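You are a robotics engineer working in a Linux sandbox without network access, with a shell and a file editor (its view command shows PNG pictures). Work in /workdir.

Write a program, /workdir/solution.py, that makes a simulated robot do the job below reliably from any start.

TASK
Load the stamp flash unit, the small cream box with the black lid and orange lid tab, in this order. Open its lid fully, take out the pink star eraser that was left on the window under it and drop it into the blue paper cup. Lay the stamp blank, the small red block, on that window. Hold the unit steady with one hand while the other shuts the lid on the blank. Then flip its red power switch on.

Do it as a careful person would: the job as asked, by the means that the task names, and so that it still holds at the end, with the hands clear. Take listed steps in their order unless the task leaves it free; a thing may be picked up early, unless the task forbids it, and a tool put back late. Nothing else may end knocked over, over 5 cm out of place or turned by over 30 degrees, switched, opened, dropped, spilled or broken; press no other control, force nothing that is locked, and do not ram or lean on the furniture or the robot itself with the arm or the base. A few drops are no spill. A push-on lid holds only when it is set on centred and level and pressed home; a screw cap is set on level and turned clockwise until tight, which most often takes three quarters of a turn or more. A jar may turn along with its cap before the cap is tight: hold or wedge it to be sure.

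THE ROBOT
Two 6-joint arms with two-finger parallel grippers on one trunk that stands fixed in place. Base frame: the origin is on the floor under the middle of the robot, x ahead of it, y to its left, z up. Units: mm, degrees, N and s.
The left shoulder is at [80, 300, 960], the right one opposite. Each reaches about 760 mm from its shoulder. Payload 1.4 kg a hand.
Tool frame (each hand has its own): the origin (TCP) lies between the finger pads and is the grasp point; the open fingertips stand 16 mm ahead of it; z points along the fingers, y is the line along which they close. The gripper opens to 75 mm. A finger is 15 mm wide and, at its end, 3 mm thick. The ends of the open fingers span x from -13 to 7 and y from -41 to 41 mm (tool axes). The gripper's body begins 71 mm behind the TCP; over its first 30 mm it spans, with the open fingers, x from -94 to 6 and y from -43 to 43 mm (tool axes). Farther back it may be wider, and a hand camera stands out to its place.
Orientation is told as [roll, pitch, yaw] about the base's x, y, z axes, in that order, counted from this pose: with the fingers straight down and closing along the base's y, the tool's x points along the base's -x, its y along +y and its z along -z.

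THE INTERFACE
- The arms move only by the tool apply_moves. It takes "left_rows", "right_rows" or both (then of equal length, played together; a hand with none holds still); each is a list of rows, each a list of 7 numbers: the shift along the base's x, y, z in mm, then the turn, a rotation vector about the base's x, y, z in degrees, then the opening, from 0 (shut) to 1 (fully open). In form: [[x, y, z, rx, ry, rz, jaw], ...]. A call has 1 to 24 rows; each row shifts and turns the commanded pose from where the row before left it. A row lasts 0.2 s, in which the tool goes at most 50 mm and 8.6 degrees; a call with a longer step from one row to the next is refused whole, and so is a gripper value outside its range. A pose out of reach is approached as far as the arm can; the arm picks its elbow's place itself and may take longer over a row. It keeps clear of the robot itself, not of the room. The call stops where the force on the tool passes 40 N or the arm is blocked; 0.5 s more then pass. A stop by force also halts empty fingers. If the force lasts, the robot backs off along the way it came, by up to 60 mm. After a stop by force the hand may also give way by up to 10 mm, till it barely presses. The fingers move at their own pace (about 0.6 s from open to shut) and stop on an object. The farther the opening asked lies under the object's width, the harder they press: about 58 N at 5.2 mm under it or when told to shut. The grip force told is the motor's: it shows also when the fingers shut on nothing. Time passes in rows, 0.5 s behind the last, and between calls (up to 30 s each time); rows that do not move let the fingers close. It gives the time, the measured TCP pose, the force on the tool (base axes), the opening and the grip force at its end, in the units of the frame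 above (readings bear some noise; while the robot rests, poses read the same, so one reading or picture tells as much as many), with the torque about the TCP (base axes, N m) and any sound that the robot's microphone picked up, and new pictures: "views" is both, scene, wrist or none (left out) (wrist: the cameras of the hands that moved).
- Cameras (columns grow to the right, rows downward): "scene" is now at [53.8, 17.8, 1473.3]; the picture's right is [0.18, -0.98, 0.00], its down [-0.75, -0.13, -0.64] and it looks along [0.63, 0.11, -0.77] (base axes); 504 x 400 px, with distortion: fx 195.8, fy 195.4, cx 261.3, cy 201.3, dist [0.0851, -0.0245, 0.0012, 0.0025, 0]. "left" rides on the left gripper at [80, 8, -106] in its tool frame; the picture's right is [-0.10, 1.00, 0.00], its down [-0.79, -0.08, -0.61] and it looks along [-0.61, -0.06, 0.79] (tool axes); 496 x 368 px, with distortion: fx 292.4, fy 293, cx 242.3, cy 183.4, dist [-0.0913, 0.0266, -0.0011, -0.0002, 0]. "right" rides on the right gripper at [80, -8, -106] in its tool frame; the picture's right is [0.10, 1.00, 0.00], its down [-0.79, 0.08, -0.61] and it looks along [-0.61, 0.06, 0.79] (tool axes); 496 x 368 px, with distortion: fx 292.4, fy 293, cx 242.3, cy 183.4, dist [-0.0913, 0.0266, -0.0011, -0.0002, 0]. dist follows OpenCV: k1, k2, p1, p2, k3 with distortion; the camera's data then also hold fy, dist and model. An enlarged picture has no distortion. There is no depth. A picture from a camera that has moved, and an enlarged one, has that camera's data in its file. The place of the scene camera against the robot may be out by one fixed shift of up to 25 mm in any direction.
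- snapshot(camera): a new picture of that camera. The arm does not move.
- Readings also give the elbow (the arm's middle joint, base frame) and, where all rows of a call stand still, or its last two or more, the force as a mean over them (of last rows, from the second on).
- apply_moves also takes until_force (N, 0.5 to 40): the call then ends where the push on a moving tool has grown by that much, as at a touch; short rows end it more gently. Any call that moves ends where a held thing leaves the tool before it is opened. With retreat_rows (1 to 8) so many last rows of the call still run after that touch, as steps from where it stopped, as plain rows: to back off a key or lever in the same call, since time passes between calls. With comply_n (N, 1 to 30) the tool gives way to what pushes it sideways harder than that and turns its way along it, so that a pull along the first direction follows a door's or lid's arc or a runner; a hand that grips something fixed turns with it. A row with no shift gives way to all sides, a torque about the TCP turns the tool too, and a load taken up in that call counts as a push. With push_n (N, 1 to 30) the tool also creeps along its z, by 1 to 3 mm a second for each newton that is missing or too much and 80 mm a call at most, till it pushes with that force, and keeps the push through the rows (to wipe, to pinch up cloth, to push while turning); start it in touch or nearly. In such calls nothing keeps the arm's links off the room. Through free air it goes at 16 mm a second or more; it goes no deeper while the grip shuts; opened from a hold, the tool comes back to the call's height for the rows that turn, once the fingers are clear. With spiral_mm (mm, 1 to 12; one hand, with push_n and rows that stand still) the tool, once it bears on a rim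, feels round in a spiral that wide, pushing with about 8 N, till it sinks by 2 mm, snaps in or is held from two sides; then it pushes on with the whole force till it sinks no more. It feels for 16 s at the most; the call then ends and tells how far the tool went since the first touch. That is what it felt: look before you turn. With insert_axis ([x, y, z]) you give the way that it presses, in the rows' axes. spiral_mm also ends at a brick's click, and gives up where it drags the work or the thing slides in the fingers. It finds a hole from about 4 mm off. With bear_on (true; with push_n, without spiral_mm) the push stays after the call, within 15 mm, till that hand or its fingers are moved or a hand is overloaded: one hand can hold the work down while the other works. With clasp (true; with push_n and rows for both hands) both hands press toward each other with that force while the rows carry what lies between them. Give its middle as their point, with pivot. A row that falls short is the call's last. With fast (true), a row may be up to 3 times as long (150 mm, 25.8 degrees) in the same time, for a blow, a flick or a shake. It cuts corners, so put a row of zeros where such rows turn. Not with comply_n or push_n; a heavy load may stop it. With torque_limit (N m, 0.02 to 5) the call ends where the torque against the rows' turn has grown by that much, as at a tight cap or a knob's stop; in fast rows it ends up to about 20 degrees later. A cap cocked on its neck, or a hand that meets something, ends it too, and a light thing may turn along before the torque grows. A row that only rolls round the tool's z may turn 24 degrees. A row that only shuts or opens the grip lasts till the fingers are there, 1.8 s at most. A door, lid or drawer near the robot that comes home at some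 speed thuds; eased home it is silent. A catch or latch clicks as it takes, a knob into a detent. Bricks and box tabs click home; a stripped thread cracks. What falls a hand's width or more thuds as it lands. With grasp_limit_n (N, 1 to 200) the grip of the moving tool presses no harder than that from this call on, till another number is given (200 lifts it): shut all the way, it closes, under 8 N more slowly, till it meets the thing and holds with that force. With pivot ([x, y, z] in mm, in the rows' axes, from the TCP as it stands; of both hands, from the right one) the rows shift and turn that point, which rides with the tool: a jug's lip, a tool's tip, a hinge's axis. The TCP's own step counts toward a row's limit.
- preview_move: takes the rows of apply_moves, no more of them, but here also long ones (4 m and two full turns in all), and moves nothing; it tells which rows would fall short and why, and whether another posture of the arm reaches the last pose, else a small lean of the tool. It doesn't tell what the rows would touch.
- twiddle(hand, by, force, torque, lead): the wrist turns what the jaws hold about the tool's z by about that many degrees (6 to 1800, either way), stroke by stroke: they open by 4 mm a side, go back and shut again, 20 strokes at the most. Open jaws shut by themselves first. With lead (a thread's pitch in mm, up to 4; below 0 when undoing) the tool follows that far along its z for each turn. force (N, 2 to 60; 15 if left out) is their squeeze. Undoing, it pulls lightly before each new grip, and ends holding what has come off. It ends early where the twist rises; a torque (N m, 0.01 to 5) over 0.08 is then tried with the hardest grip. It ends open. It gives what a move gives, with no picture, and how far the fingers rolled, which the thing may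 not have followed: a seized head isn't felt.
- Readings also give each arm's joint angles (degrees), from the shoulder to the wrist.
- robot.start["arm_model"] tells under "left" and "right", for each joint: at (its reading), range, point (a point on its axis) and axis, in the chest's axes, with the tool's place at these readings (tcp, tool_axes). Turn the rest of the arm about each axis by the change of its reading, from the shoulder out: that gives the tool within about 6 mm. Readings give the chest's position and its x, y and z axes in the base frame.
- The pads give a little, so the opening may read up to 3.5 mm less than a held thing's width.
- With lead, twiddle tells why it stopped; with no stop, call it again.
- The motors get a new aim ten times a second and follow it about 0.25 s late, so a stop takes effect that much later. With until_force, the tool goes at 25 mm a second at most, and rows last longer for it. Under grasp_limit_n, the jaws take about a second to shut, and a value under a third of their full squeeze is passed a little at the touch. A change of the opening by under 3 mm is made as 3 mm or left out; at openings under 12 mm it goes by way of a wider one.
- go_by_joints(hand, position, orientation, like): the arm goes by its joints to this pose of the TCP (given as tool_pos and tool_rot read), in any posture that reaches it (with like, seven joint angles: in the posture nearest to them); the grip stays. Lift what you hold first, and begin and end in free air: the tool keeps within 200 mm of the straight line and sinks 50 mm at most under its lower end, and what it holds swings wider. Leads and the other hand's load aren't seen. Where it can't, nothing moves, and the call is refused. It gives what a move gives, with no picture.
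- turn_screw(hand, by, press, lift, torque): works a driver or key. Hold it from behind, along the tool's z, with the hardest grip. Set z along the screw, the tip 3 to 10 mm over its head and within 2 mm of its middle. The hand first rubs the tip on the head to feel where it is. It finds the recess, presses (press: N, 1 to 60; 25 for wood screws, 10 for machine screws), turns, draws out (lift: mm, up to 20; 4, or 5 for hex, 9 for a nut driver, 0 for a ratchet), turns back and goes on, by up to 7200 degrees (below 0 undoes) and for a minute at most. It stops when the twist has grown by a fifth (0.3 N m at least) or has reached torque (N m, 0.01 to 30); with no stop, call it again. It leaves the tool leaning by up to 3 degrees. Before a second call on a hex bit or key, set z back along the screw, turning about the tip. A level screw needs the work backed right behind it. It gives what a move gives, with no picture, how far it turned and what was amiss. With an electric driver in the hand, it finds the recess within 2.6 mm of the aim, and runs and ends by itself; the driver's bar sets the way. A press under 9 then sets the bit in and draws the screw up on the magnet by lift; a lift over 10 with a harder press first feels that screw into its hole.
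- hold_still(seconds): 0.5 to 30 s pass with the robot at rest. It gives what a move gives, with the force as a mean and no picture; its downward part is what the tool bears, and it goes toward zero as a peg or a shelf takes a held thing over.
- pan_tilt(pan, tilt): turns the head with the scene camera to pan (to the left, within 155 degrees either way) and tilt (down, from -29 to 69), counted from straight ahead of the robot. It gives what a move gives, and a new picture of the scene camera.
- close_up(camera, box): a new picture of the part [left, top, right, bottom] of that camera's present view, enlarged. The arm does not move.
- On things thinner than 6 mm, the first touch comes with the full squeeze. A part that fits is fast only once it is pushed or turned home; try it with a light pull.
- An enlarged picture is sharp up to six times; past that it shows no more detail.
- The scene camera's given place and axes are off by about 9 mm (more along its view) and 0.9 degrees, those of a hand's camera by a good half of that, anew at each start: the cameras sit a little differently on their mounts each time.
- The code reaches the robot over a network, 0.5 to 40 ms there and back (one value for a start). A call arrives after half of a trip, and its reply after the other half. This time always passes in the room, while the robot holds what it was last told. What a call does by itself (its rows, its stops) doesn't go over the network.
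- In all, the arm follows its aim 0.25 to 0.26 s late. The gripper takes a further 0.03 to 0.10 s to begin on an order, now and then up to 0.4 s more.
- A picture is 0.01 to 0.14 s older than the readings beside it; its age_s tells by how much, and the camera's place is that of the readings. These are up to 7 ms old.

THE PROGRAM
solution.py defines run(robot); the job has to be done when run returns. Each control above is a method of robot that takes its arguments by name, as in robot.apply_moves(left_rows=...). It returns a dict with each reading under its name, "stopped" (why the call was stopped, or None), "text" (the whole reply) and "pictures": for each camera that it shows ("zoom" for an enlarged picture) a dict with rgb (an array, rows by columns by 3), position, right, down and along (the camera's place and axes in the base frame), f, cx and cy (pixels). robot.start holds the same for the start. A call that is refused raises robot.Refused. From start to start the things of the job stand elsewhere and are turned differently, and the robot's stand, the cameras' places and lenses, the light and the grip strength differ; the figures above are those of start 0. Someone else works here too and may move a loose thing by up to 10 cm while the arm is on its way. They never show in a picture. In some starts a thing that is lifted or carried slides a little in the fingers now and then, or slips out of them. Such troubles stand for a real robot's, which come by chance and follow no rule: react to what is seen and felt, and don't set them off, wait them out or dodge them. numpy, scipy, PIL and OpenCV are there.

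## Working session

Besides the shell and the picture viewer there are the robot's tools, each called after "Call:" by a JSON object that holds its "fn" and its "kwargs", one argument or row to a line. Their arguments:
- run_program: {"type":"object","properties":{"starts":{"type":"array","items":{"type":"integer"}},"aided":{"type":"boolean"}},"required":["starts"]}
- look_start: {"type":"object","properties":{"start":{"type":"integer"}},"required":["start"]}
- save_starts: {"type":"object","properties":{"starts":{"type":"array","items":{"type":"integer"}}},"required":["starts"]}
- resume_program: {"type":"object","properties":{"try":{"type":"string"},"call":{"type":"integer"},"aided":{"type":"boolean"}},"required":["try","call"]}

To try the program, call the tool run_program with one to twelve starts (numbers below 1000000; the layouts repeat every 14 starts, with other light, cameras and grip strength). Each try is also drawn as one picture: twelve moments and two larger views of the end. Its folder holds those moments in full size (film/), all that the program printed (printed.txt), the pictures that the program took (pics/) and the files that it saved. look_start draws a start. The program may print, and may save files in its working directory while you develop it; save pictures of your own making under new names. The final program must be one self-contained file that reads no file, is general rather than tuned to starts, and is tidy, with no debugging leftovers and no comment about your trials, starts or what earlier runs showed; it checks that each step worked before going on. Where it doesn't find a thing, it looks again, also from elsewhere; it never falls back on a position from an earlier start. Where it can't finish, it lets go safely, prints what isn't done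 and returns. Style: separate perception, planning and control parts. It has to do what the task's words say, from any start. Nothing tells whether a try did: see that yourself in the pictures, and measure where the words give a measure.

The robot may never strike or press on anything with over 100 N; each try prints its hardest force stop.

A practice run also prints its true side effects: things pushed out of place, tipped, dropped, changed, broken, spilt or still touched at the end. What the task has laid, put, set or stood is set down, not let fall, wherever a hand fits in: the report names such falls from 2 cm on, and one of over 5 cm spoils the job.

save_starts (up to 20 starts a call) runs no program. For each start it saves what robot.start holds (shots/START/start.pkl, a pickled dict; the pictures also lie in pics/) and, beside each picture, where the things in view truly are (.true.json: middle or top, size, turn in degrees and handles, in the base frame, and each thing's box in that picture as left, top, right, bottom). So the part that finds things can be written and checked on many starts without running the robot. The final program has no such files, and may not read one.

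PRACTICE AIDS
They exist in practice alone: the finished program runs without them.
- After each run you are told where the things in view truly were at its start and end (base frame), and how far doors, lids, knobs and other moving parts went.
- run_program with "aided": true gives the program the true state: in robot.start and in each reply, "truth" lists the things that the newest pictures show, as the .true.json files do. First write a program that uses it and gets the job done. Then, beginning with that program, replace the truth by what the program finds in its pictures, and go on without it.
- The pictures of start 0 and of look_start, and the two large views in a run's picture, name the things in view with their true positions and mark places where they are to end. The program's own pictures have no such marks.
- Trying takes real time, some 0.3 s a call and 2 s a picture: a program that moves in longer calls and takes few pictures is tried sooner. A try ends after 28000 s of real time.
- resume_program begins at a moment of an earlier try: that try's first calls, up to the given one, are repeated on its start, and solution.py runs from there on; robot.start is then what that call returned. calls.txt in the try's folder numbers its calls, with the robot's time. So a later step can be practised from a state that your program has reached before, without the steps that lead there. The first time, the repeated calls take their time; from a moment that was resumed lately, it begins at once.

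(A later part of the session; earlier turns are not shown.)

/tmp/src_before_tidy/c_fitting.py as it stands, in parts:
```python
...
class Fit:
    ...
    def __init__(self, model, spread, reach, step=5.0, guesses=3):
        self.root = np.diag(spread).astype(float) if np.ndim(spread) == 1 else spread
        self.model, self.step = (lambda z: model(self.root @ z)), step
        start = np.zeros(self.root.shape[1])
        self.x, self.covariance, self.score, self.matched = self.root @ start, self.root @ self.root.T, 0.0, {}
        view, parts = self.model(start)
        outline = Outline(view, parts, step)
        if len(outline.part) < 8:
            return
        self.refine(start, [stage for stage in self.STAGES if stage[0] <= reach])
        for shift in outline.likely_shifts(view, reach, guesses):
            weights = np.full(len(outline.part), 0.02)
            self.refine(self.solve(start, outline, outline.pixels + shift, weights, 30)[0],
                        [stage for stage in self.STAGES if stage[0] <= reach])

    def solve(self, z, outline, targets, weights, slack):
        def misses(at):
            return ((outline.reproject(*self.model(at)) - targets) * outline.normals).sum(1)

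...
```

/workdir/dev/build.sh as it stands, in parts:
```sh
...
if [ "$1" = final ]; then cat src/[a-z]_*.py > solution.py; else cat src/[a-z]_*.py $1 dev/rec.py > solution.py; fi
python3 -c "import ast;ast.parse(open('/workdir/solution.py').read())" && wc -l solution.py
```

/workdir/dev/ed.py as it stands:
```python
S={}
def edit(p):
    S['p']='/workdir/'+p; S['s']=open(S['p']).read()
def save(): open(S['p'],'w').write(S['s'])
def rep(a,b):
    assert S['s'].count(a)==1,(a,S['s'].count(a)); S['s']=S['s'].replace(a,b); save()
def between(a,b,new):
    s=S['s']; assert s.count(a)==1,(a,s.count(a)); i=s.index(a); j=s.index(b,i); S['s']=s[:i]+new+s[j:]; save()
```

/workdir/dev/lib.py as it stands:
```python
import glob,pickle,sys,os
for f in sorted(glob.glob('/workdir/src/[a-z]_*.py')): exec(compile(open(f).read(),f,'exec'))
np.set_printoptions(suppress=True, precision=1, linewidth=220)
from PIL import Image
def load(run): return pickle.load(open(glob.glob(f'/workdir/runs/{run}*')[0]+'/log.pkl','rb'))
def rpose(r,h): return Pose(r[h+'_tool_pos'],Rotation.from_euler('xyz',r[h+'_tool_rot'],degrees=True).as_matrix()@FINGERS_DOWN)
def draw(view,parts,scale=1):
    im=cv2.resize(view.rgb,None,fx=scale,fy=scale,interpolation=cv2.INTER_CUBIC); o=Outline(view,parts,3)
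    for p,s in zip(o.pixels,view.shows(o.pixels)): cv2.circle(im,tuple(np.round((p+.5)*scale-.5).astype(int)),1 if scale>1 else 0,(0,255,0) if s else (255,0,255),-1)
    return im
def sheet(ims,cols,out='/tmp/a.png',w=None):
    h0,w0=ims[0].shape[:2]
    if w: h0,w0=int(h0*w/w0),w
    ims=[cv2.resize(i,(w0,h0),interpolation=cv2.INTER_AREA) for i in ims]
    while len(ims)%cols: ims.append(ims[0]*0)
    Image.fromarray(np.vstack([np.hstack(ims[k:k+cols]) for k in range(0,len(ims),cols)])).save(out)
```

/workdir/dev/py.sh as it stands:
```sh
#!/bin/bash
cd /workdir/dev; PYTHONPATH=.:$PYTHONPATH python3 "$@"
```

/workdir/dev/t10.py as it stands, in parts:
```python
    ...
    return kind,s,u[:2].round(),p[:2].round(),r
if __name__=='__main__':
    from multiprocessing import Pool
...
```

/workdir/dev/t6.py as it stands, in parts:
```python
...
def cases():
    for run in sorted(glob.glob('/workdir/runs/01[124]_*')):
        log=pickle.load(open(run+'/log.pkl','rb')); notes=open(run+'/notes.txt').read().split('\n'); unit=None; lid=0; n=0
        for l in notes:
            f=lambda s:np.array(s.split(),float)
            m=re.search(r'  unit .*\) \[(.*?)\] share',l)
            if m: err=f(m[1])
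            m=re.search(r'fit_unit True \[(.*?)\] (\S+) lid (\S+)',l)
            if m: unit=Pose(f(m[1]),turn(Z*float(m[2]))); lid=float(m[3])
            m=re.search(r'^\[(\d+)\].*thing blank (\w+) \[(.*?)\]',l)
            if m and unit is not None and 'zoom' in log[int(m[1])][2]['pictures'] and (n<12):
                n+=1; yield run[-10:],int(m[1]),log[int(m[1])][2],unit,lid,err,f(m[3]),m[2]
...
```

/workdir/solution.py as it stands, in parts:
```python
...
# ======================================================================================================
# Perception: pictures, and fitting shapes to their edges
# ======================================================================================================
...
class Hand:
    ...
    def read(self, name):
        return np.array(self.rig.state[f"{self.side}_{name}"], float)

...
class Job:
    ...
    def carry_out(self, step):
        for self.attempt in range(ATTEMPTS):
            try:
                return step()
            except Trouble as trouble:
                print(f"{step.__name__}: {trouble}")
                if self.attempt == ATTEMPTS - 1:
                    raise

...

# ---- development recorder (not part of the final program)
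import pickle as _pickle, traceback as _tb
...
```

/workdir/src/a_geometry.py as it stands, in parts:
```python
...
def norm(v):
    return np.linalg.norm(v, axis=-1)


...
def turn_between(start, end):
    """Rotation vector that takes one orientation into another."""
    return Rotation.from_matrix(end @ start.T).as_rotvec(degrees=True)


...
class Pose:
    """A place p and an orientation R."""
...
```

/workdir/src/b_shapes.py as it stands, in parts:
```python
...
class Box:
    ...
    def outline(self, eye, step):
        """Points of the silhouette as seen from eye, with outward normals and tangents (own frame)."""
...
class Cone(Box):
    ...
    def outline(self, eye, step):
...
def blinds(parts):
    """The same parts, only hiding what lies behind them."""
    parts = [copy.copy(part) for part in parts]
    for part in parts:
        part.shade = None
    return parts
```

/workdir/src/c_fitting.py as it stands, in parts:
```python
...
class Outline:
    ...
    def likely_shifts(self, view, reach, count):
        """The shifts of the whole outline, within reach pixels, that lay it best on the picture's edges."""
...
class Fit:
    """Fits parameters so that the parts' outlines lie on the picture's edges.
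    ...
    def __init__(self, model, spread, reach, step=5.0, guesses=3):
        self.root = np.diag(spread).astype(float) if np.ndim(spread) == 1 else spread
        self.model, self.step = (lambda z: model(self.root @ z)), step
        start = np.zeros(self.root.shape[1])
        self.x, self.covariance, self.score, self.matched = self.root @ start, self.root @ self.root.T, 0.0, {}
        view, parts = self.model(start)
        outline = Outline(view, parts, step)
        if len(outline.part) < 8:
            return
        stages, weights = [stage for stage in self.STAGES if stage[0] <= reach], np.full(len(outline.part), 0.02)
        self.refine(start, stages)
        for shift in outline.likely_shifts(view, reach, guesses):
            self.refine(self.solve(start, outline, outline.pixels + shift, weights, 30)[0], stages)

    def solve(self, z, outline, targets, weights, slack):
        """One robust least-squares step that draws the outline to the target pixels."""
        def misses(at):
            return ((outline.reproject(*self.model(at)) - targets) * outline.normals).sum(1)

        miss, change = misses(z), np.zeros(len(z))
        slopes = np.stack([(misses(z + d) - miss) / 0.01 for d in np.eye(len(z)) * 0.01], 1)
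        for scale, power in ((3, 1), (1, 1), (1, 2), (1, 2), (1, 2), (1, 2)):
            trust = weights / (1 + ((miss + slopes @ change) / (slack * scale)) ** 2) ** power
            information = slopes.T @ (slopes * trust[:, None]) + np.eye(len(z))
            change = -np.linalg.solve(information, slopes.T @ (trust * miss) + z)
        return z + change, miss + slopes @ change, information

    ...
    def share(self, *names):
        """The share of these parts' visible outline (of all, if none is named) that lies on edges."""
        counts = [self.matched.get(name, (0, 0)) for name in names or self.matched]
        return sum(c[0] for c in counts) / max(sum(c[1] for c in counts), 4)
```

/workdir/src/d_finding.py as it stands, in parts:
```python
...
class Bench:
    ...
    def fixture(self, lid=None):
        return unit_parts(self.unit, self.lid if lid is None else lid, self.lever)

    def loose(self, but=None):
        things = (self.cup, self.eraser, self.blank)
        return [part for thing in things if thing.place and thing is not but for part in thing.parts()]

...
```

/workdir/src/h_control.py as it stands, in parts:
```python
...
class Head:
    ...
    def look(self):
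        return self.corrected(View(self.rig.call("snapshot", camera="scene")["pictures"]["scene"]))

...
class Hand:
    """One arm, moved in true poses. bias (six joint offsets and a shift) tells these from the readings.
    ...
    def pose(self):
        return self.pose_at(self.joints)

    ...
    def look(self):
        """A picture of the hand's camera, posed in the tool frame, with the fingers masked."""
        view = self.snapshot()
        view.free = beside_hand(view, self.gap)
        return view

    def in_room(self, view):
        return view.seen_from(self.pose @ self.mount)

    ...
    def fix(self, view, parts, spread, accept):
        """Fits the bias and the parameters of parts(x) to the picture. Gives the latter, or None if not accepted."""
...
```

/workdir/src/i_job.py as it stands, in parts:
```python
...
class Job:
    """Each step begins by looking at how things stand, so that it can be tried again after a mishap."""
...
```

View /tmp/a.png

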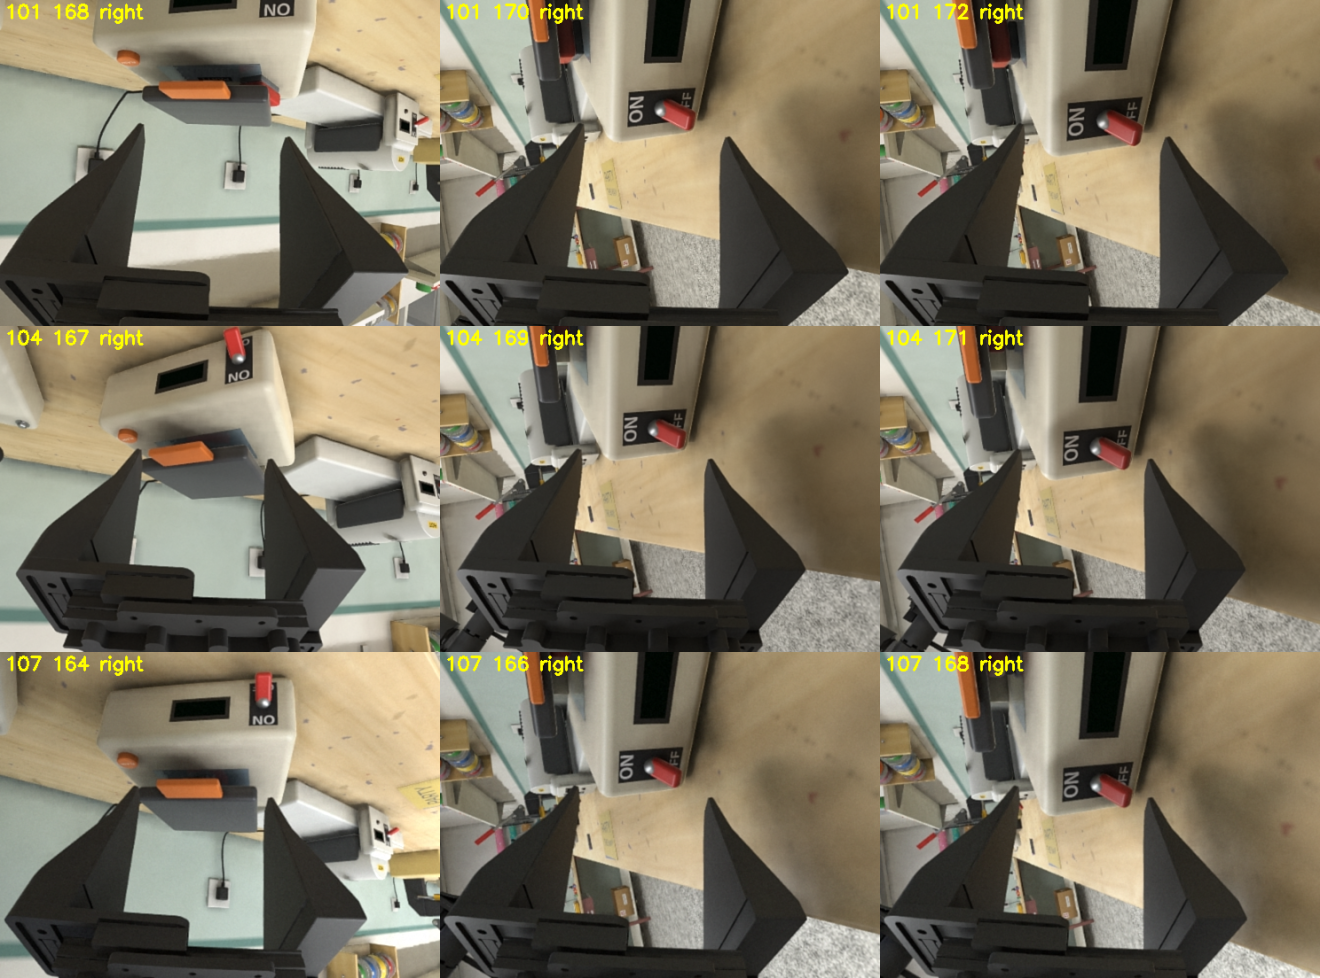

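View /tmp/b.png

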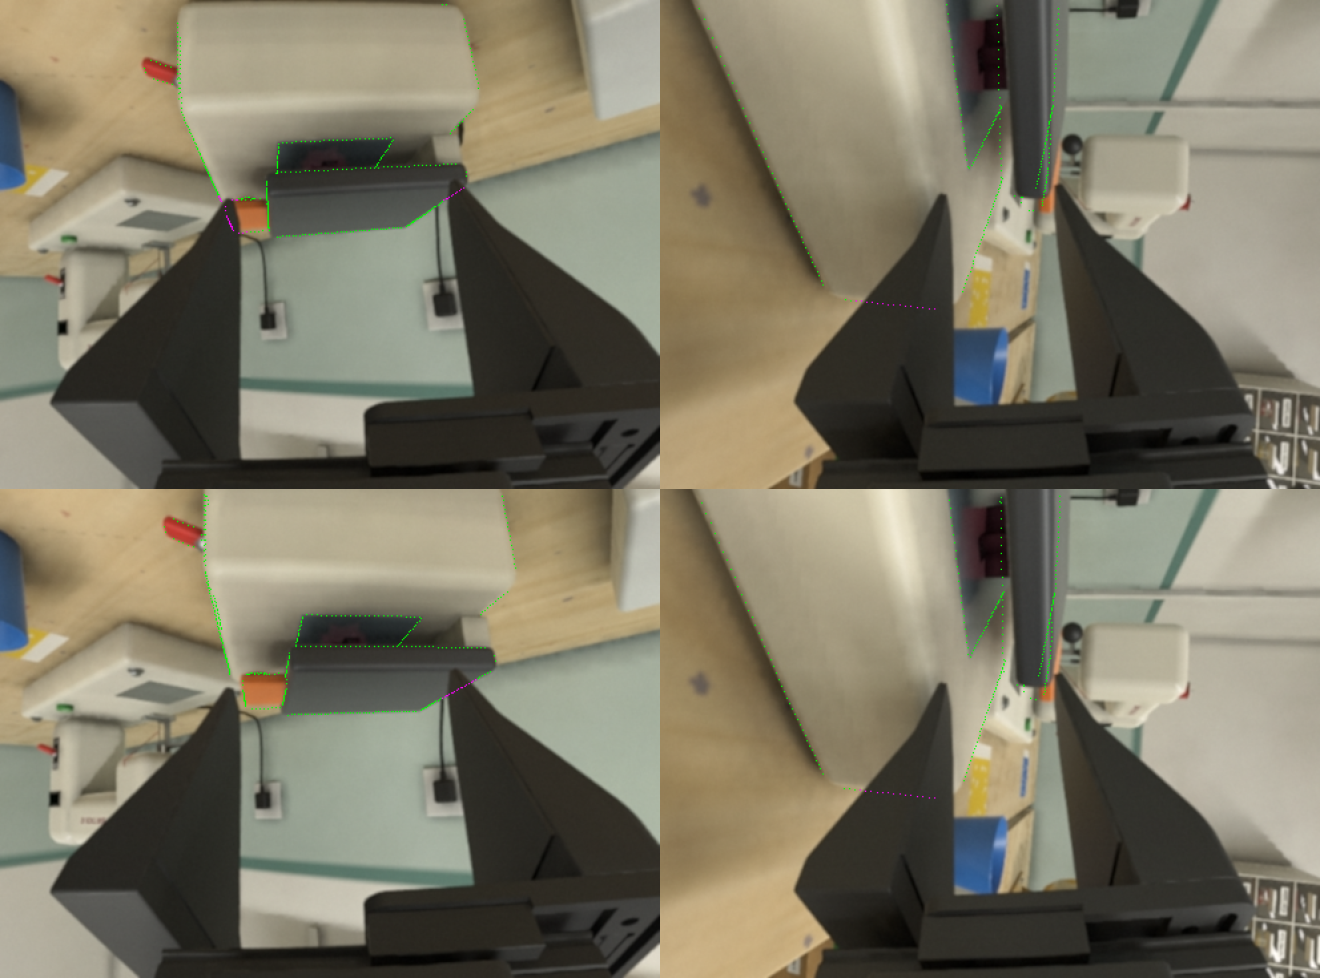

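```bash
cd /workdir/dev; cat > harvest.py <<'EOF'
"""Replays logged runs with the program that made them and stores the inputs of every sight()."""
import sys,glob,pickle,copy,os,numpy as np
from multiprocessing import Pool
def one(folder):
    out='/workdir/dev/sights/'+os.path.basename(folder)+'.pkl'
    if os.path.exists(out): return
    src=open(folder+'/solution.py').read().split('# ---- development recorder')[0]
    G={'__name__':'m'}; exec(compile(src,'sol','exec'),G); G['print']=lambda *a:None
    L=pickle.load(open(folder+'/log.pkl','rb'))
    class End(BaseException): pass
    class R:
        Refused=KeyError; start=L[0][2]; n=0
        def __getattr__(s,name):
            def f(**k):
                R.n+=1
                if R.n>=len(L) or L[R.n][0]!=name: raise End
                return L[R.n][2]
            return f
    cases=[]; s0=G['Job'].sight
    P=lambda p:p and (p.p.copy(),p.R.copy())
    def sight(job,hand,thing=None):
        b=job.bench
        c=dict(n=R.n+1,side=hand.side,bias=hand.bias.copy(),cov=hand.covariance.copy(),last=P(hand.last_fix),mount=P(hand.mount),
               load=hand.load and hand.load.name,hold=P(hand.hold),thing=thing and thing.name,unit=P(b.unit),lid=b.lid,lever=b.lever,
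               things={t.name:(P(t.place),t.rests.index(t.rest)) for t in (b.cup,b.eraser,b.blank)},caller=sys._getframe(1).f_code.co_name,
               before={k:v for k,v in job.rig.state.items() if k!='pictures'})
        ok=s0(job,hand,thing); c.update(ok=ok,reply=L[R.n][2],pose=P(hand.pose),lid_after=b.lid); cases.append(c); return ok
    G['Job'].sight=sight
    try: G['run'](R())
    except End: pass
    pickle.dump((L[0][2],cases),open(out,'wb')); print(folder,R.n,len(L),len(cases),flush=True)
if __name__=='__main__':
    os.makedirs('/workdir/dev/sights',exist_ok=True)
    Pool(2).map(one,sorted(f for a in sys.argv[1:] for f in glob.glob(f'/workdir/runs/{a}*') if os.path.exists(f+'/log.pkl')),1)
EOF
time OMP_NUM_THREADS=1 OPENBLAS_NUM_THREADS=1 ./py.sh harvest.py 023 022 018 017; grep -c "pink False" ../runs/02[23]*/notes.txt ../runs/01[678]*/notes.txt | sed 's/.*runs.//; s/.notes.txt//' | tr '\n' ' '
```

```text
/workdir/runs/017_start19 182 183 18
/workdir/runs/017_start18 181 182 18
/workdir/runs/017_start21 186 187 18
/workdir/runs/017_start22 198 199 20
/workdir/runs/017_start23 180 181 18
/workdir/runs/017_start24 186 187 18
/workdir/runs/018_start32 190 191 18
/workdir/runs/018_start33 186 187 18
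/workdir/runs/018_start37 181 182 18
/workdir/runs/018_start38 182 183 18
/workdir/runs/022_start10 299 300 34
/workdir/runs/022_start2 333 334 37
/workdir/runs/023_start101 192 193 18
/workdir/runs/023_start100 253 254 26
/workdir/runs/023_start103 199 200 20
/workdir/runs/023_start102 124 125 7
/workdir/runs/023_start104 187 188 18
/workdir/runs/023_start105 201 202 18
/workdir/runs/023_start106 188 189 18
/workdir/runs/023_start107 185 186 18
/workdir/runs/023_start108 192 193 18
/workdir/runs/023_start110 55 56 10
/workdir/runs/023_start109 202 203 20
/workdir/runs/023_start111 183 184 18
022_start10:1 022_start2:1 023_start100:1 023_start101:1 023_start102:5 023_start103:1 023_start104:1 023_start105:1 023_start106:1 023_start107:0 023_start108:0 023_start109:1 023_start110:0 023_start111:0 016_start15:1 016_start16:1 016_start17:1 016_start26:1 017_start18:1 017_start19:1 017_start21:1 017_start22:1 017_start23:0 017_start24:0 018_start32:1 018_start33:1 018_start37:0 018_start38:0 
real	5m44.146s
user	10m58.188s
sys	0m2.273s
```

```bash
cd /workdir/runs; for r in 016* 017* 018* 022* 023*; do grep -h -A1 "== fork_lid 0" $r/notes.txt | head -0; grep -h " fix " $r/notes.txt | sed -n 2p | sed 's/  */ /g' | awk -v r=$r '{i=index($0," x "); print r, $4, substr($0,i)}' | sed 's/0\. 0\. 0\. //'; done
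```

```text
016_start15 OK  x [-0.1 ] share 0.73 bod62/75 lid66/68 tab1/15 win23/51
016_start16 OK  x [-0.3 ] share 0.65 bod44/63 lev0/0 lid46/63 tab1/15 win24/36
016_start17 OK  x [-0.2 ] share 0.70 bod50/68 lid60/66 tab0/16 win23/41
016_start26 OK  x [-0.1 ] share 0.72 bod47/64 lid56/61 tab0/12 win24/39
017_start18 OK  x [-0.1 ] share 0.72 bod47/65 lid56/60 tab0/11 win23/38
017_start19 OK  x [-0.2 ] share 0.68 bod44/67 lid59/67 tab2/16 win25/41
017_start21 OK  x [-0.4 ] share 0.72 bod44/63 lid57/62 tab0/13 win25/38
017_start22 OK  x [-0.2 ] share 0.69 bod42/65 lid56/63 tab0/11 win25/40
017_start23 OK  x [-0.2 ] share 0.70 bod51/70 lid62/66 tab0/16 win23/42
017_start24 OK  x [-0.4 ] share 0.66 bod42/66 lid56/63 tab1/15 win24/42
018_start32 OK  x [-0.2 ] share 0.71 bod48/66 lid58/65 tab0/14 win25/40
018_start33 OK  x [-0.4 ] share 0.70 bod41/63 lid56/65 tab4/13 win24/38
018_start37 OK  x [-0.3 ] share 0.70 bod46/64 lid54/63 tab0/15 win25/37
018_start38 OK  x [-0.2 ] share 0.61 bod40/71 but0/6 lev0/0 lid58/65 tab4/13 win22/49
022_start10 OK  x [-0.1 ] share 0.71 bod50/73 lid65/69 tab2/14 win30/51
022_start2 OK  x [-0.2 ] share 0.66 bod40/70 lid58/69 tab3/14 win30/47
023_start100 OK  x [-0.4 ] share 0.72 bod48/65 lid55/63 tab3/13 win24/39
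023_start101 OK  x [-0.2 ] share 0.69 bod45/64 lev0/0 lid54/59 tab0/13 win21/39
023_start102 OK  x [-0.2 ] share 0.73 bod47/64 lid57/66 tab4/13 win25/39
023_start103 OK  x [-0.2 ] share 0.70 bod49/66 lid59/67 tab0/15 win24/40
023_start104 OK  x [0.1 ] share 0.67 bod42/72 lid63/67 tab1/13 win26/44
023_start105 OK  x [-0.3 ] share 0.72 bod49/68 lid59/66 tab1/13 win26/41
023_start106 OK  x [-0.1 ] share 0.71 bod47/67 lid59/63 tab0/14 win24/40
023_start107 OK  x [-0.2 ] share 0.70 bod49/68 lev0/0 lid59/63 tab0/15 win23/42
023_start108 OK  x [-0.4 ] share 0.71 bod44/62 lid57/65 tab1/16 win25/37
023_start109 OK  x [-0.3 ] share 0.71 bod46/60 lid52/67 tab3/13 win25/37
023_start110 FAIL  x [-2.8 ] share 0.39 bod31/60 lid19/64 tab0/20 win21/38
023_start111 OK  x [-0.2 ] share 0.70 bod43/62 lev0/0 lid55/61 tab1/14 win22/37
```

```bash
cd /workdir/dev; cat > sg.py <<'EOF'
from lib import *
def cases(pat='*'):
    for f in sorted(glob.glob(f'/workdir/dev/sights/{pat}.pkl')):
        start,cs=pickle.load(open(f,'rb'))
        for c in cs: c['start']=start; c['run']=os.path.basename(f)[:-4]; yield c
P=lambda t:t and Pose(*t)
def restore(c):
    class R:
        start=c['start']; Refused=KeyError
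        def snapshot(s,camera): return c['reply']
    job=Job(R()); job.rig.state=c['before']; b=job.bench; h=job.hands[c['side']=='right']
    b.unit,b.lid,b.lever=P(c['unit']),c['lid'],c['lever']
    for n,(p,r) in c['things'].items(): t=getattr(b,n); t.place=P(p); t.rest=t.rests[r]
    h.bias,h.covariance,h.last_fix,h.mount,h.hold=c['bias'].copy(),c['cov'].copy(),P(c['last']),P(c['mount']),P(c['hold'])
    h.load=c['load'] and getattr(b,c['load'])
    return job,b,h,c['thing'] and getattr(b,c['thing'])
FITS=[]
_i=Fit.__init__
def _init(s,*a,**k): _i(s,*a,**k); FITS.append(s)
Fit.__init__=_init
def sh(f): return f'score {f.score:.0f} share {f.share():.2f} '+' '.join(f'{k[:3]}{a}/{b}' for k,(a,b) in f.matched.items())
EOF
cat > /tmp/v.py <<'EOF'
from sg import *
c=[c for c in cases('023_start110')][1]
job,b,h,t=restore(c); v=h.look(); ims=[draw(h.in_room(v),b.fixture())]
_r=Fit.refine
def refine(s,z,st):
    old=s.score; keep=(s.x,s.score,s.covariance,s.matched); s.score=-99; _r(s,z,st); print('  try',s.x,sh(s))
    if s.score<old: s.x,s.score,s.covariance,s.matched=keep
Fit.refine=refine
print(job.sight(h,t), np.sqrt(np.diag(c['cov'])))
for sp in (0.5,0.2):
    job,b,h,t=restore(c); p0=h.pose
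    x=h.fix(v,lambda x:b.fixture(b.lid+x[0])+blinds(b.loose()),[sp,4,4,4],lambda f:True); print(sp,x,sh(FITS[-1]),h.pose.p-p0.p,turn_between(p0.R,h.pose.R)); ims.append(draw(h.in_room(v),b.fixture()))
sheet(ims,3)
EOF
./py.sh /tmp/v.py
```

```text
  try [-0.2  0.1 -0.2  0.  -0.1  0.3  1.6  0.7 -3.6 -2.7  0.   0.   0. ] score 37 share 0.41 bod37/62 lid17/64 tab0/20 win21/39
  try [-0.2  0.1 -0.1 -0.2 -0.   0.4  1.5  0.9 -3.7 -2.8  0.   0.   0. ] score 38 share 0.39 bod31/60 lid19/64 tab0/20 win21/38
  try [ 1.4  0.1  0.5 -0.8 -0.7  1.1  0.2  3.1 -0.2 -2.4  0.   0.   0. ] score 35 share 0.38 bod26/62 lev0/0 lid16/53 tab0/21 win22/34
  try [ 1.4  0.1  0.5 -0.8 -0.7  1.1  0.2  3.1 -0.2 -2.4  0.   0.   0. ] score 34 share 0.39 bod26/61 lev0/0 lid18/53 tab0/21 win22/34
False [1.1 1.  1.5 1.4 0.9 0.9 6.6 8.6 7.1]
  try [ 1.4  0.1  0.8 -1.3 -0.2  2.2  0.1  5.7  2.8 -0.4  0.   0.   0. ] score 23 share 0.18 bod10/72 but0/11 lev0/1 lid9/55 tab0/21 win17/41
  try [-0.7  0.1  1.5 -2.4  0.5  0.7 -2.6  4.8  3.5 -0.5  0.   0.   0. ] score 34 share 0.21 bod7/80 but0/11 lev0/0 lid16/66 tab1/19 win23/49
  try [ 0.6  0.   1.2 -1.9 -0.3  0.4 -2.9  3.5  5.1  0.1  0.   0.   0. ] score 29 share 0.29 bod23/71 but1/11 lev0/0 lid24/57 tab0/21 win10/42
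  try [ 0.6  0.   1.2 -1.9 -0.3  0.4 -2.9  3.6  5.1  0.1  0.   0.   0. ] score 29 share 0.28 bod22/71 but1/11 lev0/0 lid24/57 tab0/21 win10/42
0.5 [-0.5  0.   0.   0. ] score 34 share 0.21 bod7/80 but0/11 lev0/0 lid16/66 tab1/19 win23/49 [-0.9 13.7 -0.2] [-0.8 -0.2  1.3]
  try [ 0.5  0.   1.3 -1.9 -0.2  0.2 -3.4  3.2  5.7  0.   0.   0.   0. ] score 32 share 0.29 bod27/70 but0/9 lev0/0 lid22/57 tab0/21 win10/43
  try [-0.4  0.   0.3 -0.1  0.3  0.2 -0.   1.1  0.6  0.   0.   0.   0. ] score 46 share 0.36 bod24/75 but0/11 lev0/0 lid17/66 tab9/11 win26/50
  try [ 1.2  0.1  1.9 -2.3 -0.3  1.4 -3.   6.7  7.7 -0.1  0.   0.   0. ] score 27 share 0.16 bod0/74 but0/11 lev0/1 lid9/55 tab0/21 win24/42
  try [ 0.5  0.   1.3 -1.9 -0.2  0.3 -3.3  3.4  6.1  0.   0.   0.   0. ] score 32 share 0.32 bod28/67 but0/4 lev0/0 lid22/57 tab0/21 win11/43
0.2 [0. 0. 0. 0.] score 46 share 0.36 bod24/75 but0/11 lev0/0 lid17/66 tab9/11 win26/50 [ 2.1  5.9 -1.6] [0.  0.2 0.7]
```

View /tmp/a.png

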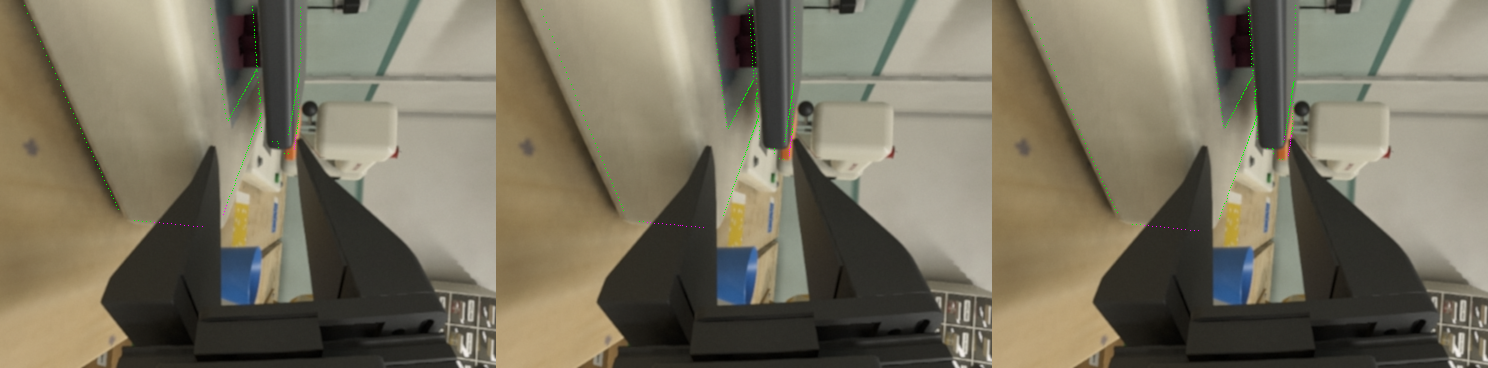

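```bash
cd /workdir/dev; cat > /tmp/v.py <<'EOF'
from sg import *
c=[c for c in cases('023_start110')][1]
job,b,h,t=restore(c); v=h.look(); crop=lambda im:im[:900,330:1050]
ims=[crop(draw(h.in_room(v),b.fixture(),3))]
S=Fit.STAGES
for st in (S[1:],S[2:],S[3:]):
    Fit.STAGES=st
    job,b,h,t=restore(c); p0=h.pose
    x=h.fix(v,lambda x:b.fixture(b.lid+x[0])+blinds(b.loose()),[1.5,4,4,4],lambda f:True); print(st,x,sh(FITS[-1]),h.pose.p-p0.p,turn_between(p0.R,h.pose.R))
    if st==S[2:]: ims.append(crop(draw(h.in_room(v),b.fixture(b.lid+x[0]),3)))
sheet(ims,2)
EOF
./py.sh /tmp/v.py
```

```text
((10, 2.0), (6, 1.2), (4, 0.8), (3, 0.8)) [-0.6  0.   0.   0. ] score 38 share 0.36 bod40/79 but0/11 lid7/64 tab6/12 win24/48 [ 3.3  2.4 -2.6] [-0.2  0.3  0.5]
((6, 1.2), (4, 0.8), (3, 0.8)) [-0.  0.  0.  0.] score 70 share 0.60 bod38/72 but0/8 lid57/61 tab3/11 win22/47 [ 4.1  0.  -2.6] [0.4 0.8 0.3]
((4, 0.8), (3, 0.8)) [-0.  0.  0.  0.] score 70 share 0.60 bod37/71 but0/9 lid57/61 tab3/11 win22/47 [ 4.1  0.1 -2.6] [0.4 0.8 0.3]
```

View /tmp/a.png

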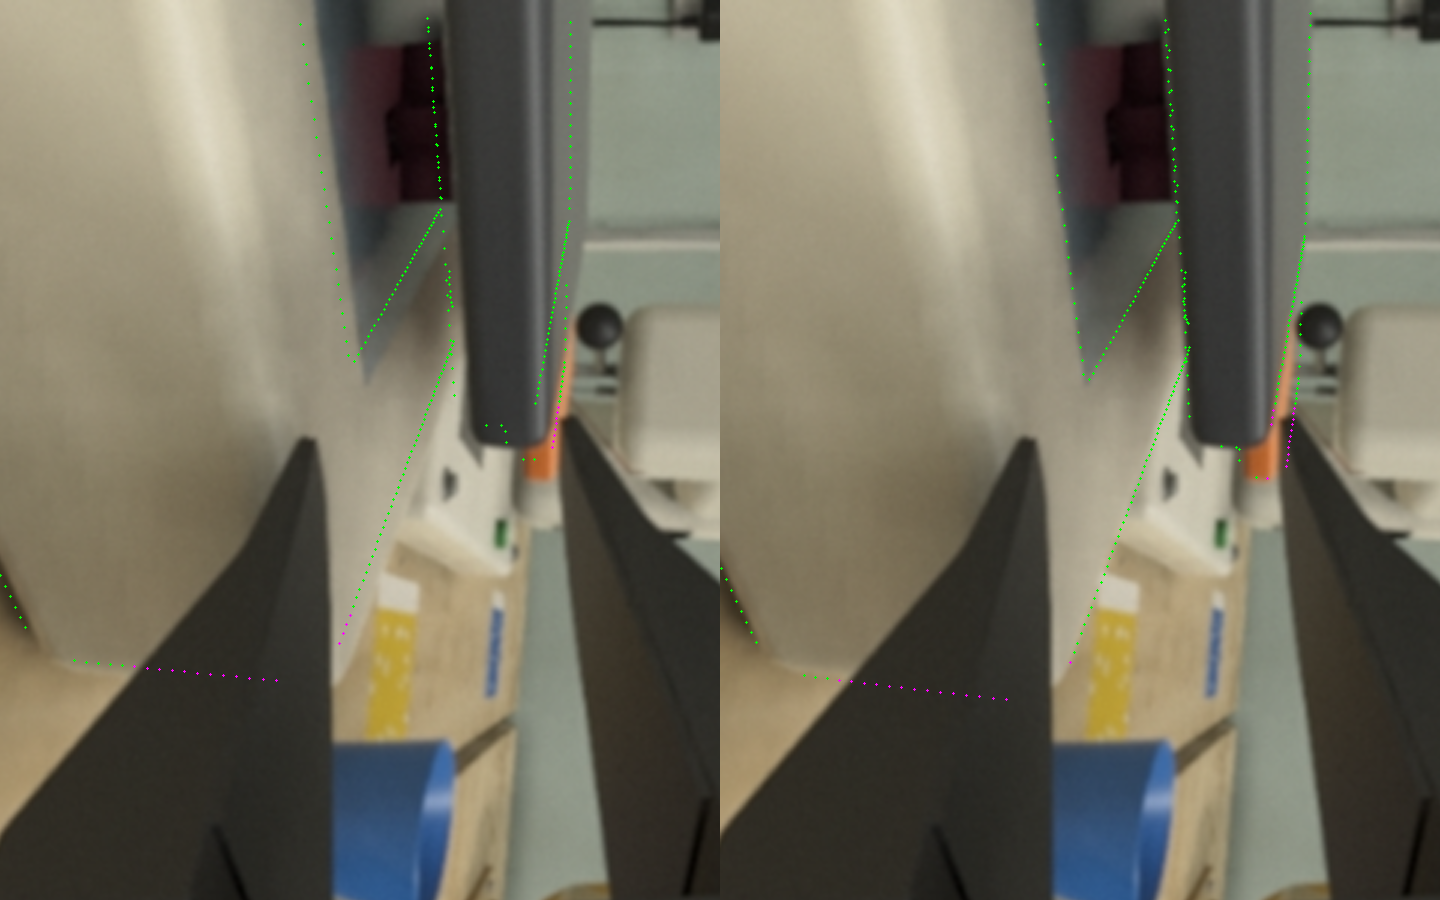

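```bash
cd /workdir/dev; cp -r ../src /tmp/src_023; cat > /tmp/e.py <<'EOF'
from ed import *
edit('src/c_fitting.py')
between("        stages, weights = [stage for stage","    def solve(",'''        weights = np.full(len(outline.part), 0.02)
        shifted = [self.solve(start, outline, outline.pixels + shift, weights, 30)[0]
                   for shift in outline.likely_shifts(view, reach, guesses)]
        for z, stages in itertools.product([start, *shifted], (self.STAGES, self.STAGES[2:])):
            self.refine(z, stages)

''')
EOF
./py.sh /tmp/e.py; cat > t13.py <<'EOF'
from sg import *
from multiprocessing import Pool
import collections
def one(f):
    rng=np.random.default_rng(1); out=[]
    for c in cases(f):
        for pert in (0,1):
            job,b,h,t=restore(c)
            if pert:
                h.bias=h.bias+Hand.BIAS_DRIFT*rng.normal(size=9)*(2.5 if c['caller']!='orient' else 4)*np.r_[[.6]*6,1,1,1]
            d0=norm(h.pose.p-c['pose'][0]); ok=job.sight(h,t); f_=FITS[-1]; del FITS[:]
            out.append((c['run'],c['n'],c['caller'],c['thing'],pert,c['ok'],ok,d0,norm(h.pose.p-c['pose'][0]),sh(f_),round(c['lid'])))
    return out
if __name__=='__main__':
    R=sum(Pool(2).map(one,[os.path.basename(f)[:-4] for f in sorted(glob.glob(f'sights/{sys.argv[1]}.pkl'))],1),[])
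    G=collections.defaultdict(list)
    for r in R:
        G[r[2],r[3],r[10]>50,r[4]].append(r)
        if r[5]!=r[6] or (r[5] and r[8]>5): print(*r[:7],'%.1f %.1f'%r[7:9],r[9])
    for k,g in sorted(G.items(),key=str): print(k,len(g),'ok',sum(r[6] for r in g),'prior %.1f'%np.median([r[7] for r in g]),'after',np.percentile([r[8] for r in g if r[5]],[50,90,100]))
EOF
time OMP_NUM_THREADS=1 OPENBLAS_NUM_THREADS=1 ./py.sh t13.py '0[12][83]*'
```

```text
023_start103 123 orient None 1 True False 9.5 9.5 score 90 share 0.50 bod62/146 but11/23 lev3/11 lid21/39 tab0/0 win50/77
023_start110 20 fork_lid None 0 False True 0.0 4.9 score 70 share 0.60 bod38/72 but0/8 lid57/61 tab3/11 win22/47
023_start110 20 fork_lid None 1 False True 0.8 5.0 score 70 share 0.60 bod38/72 but0/8 lid57/61 tab3/11 win22/47
023_start110 28 fork_lid None 0 False True 0.0 4.2 score 68 share 0.57 bod40/74 but0/11 lid49/61 tab4/11 win24/47
023_start110 28 fork_lid None 1 False True 4.8 4.4 score 70 share 0.61 bod48/74 but0/10 lid50/61 tab2/12 win24/46
023_start110 36 fork_lid None 0 False True 0.0 5.1 score 58 share 0.58 bod44/83 but7/11 lid45/61 tab2/7 win24/50
023_start110 44 fork_lid None 0 False True 0.0 4.4 score 71 share 0.60 bod38/74 but0/11 lid55/62 tab4/12 win26/47
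023_start110 44 fork_lid None 1 False True 6.5 4.4 score 70 share 0.61 bod42/74 but0/11 lid55/62 tab3/12 win26/47
023_start110 52 fork_lid None 0 False True 0.0 4.7 score 71 share 0.61 bod37/72 but0/10 lid56/61 tab6/12 win24/47
023_start110 52 fork_lid None 1 False True 6.1 4.5 score 72 share 0.60 bod36/72 but0/9 lid56/61 tab5/12 win23/47
('drop_in_cup', 'cup', True, 0) 30 ok 30 prior 2.1 after [0.  0.2 0.5]
('drop_in_cup', 'cup', True, 1) 30 ok 30 prior 4.7 after [0.4 1.7 2.1]
('fork_lid', None, False, 0) 20 ok 20 prior 2.5 after [0.  0.1 0.2]
('fork_lid', None, False, 1) 20 ok 19 prior 3.1 after [0.1 0.1 0.1]
('fork_lid', None, True, 0) 15 ok 15 prior 3.6 after [0.  0.1 1.7]
('fork_lid', None, True, 1) 15 ok 15 prior 5.3 after [0.7 1.6 2.2]
('orient', None, False, 0) 34 ok 34 prior 3.6 after [0.  0.1 0.7]
('orient', None, False, 1) 34 ok 34 prior 6.2 after [0.6 1.5 3. ]
('orient', None, True, 0) 62 ok 62 prior 3.1 after [0.  0.  0.2]
('orient', None, True, 1) 62 ok 61 prior 10.9 after [0.4 1.1 9.5]
('set_down', None, True, 0) 15 ok 15 prior 6.2 after [0. 0. 0.]
('set_down', None, True, 1) 15 ok 15 prior 6.2 after [0.1 0.3 0.5]
('shut_lid', None, True, 0) 15 ok 15 prior 3.5 after [0.  0.1 0.8]
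('shut_lid', None, True, 1) 15 ok 15 prior 5.7 after [0.1 0.2 0.4]
('switch_on', None, False, 0) 28 ok 28 prior 1.9 after [0.  0.5 0.9]
('switch_on', None, False, 1) 28 ok 28 prior 1.8 after [0.5 0.8 1. ]
('take', 'blank', True, 0) 32 ok 30 prior 2.3 after [0.  0.3 1.9]
('take', 'blank', True, 1) 32 ok 30 prior 5.1 after [0.9 2.3 4.4]
('take', 'eraser', True, 0) 30 ok 30 prior 3.0 after [0.  0.  0.1]
('take', 'eraser', True, 1) 30 ok 30 prior 3.9 after [0.4 0.6 1. ]
real	2m56.547s
user	5m36.076s
sys	0m1.374s
```

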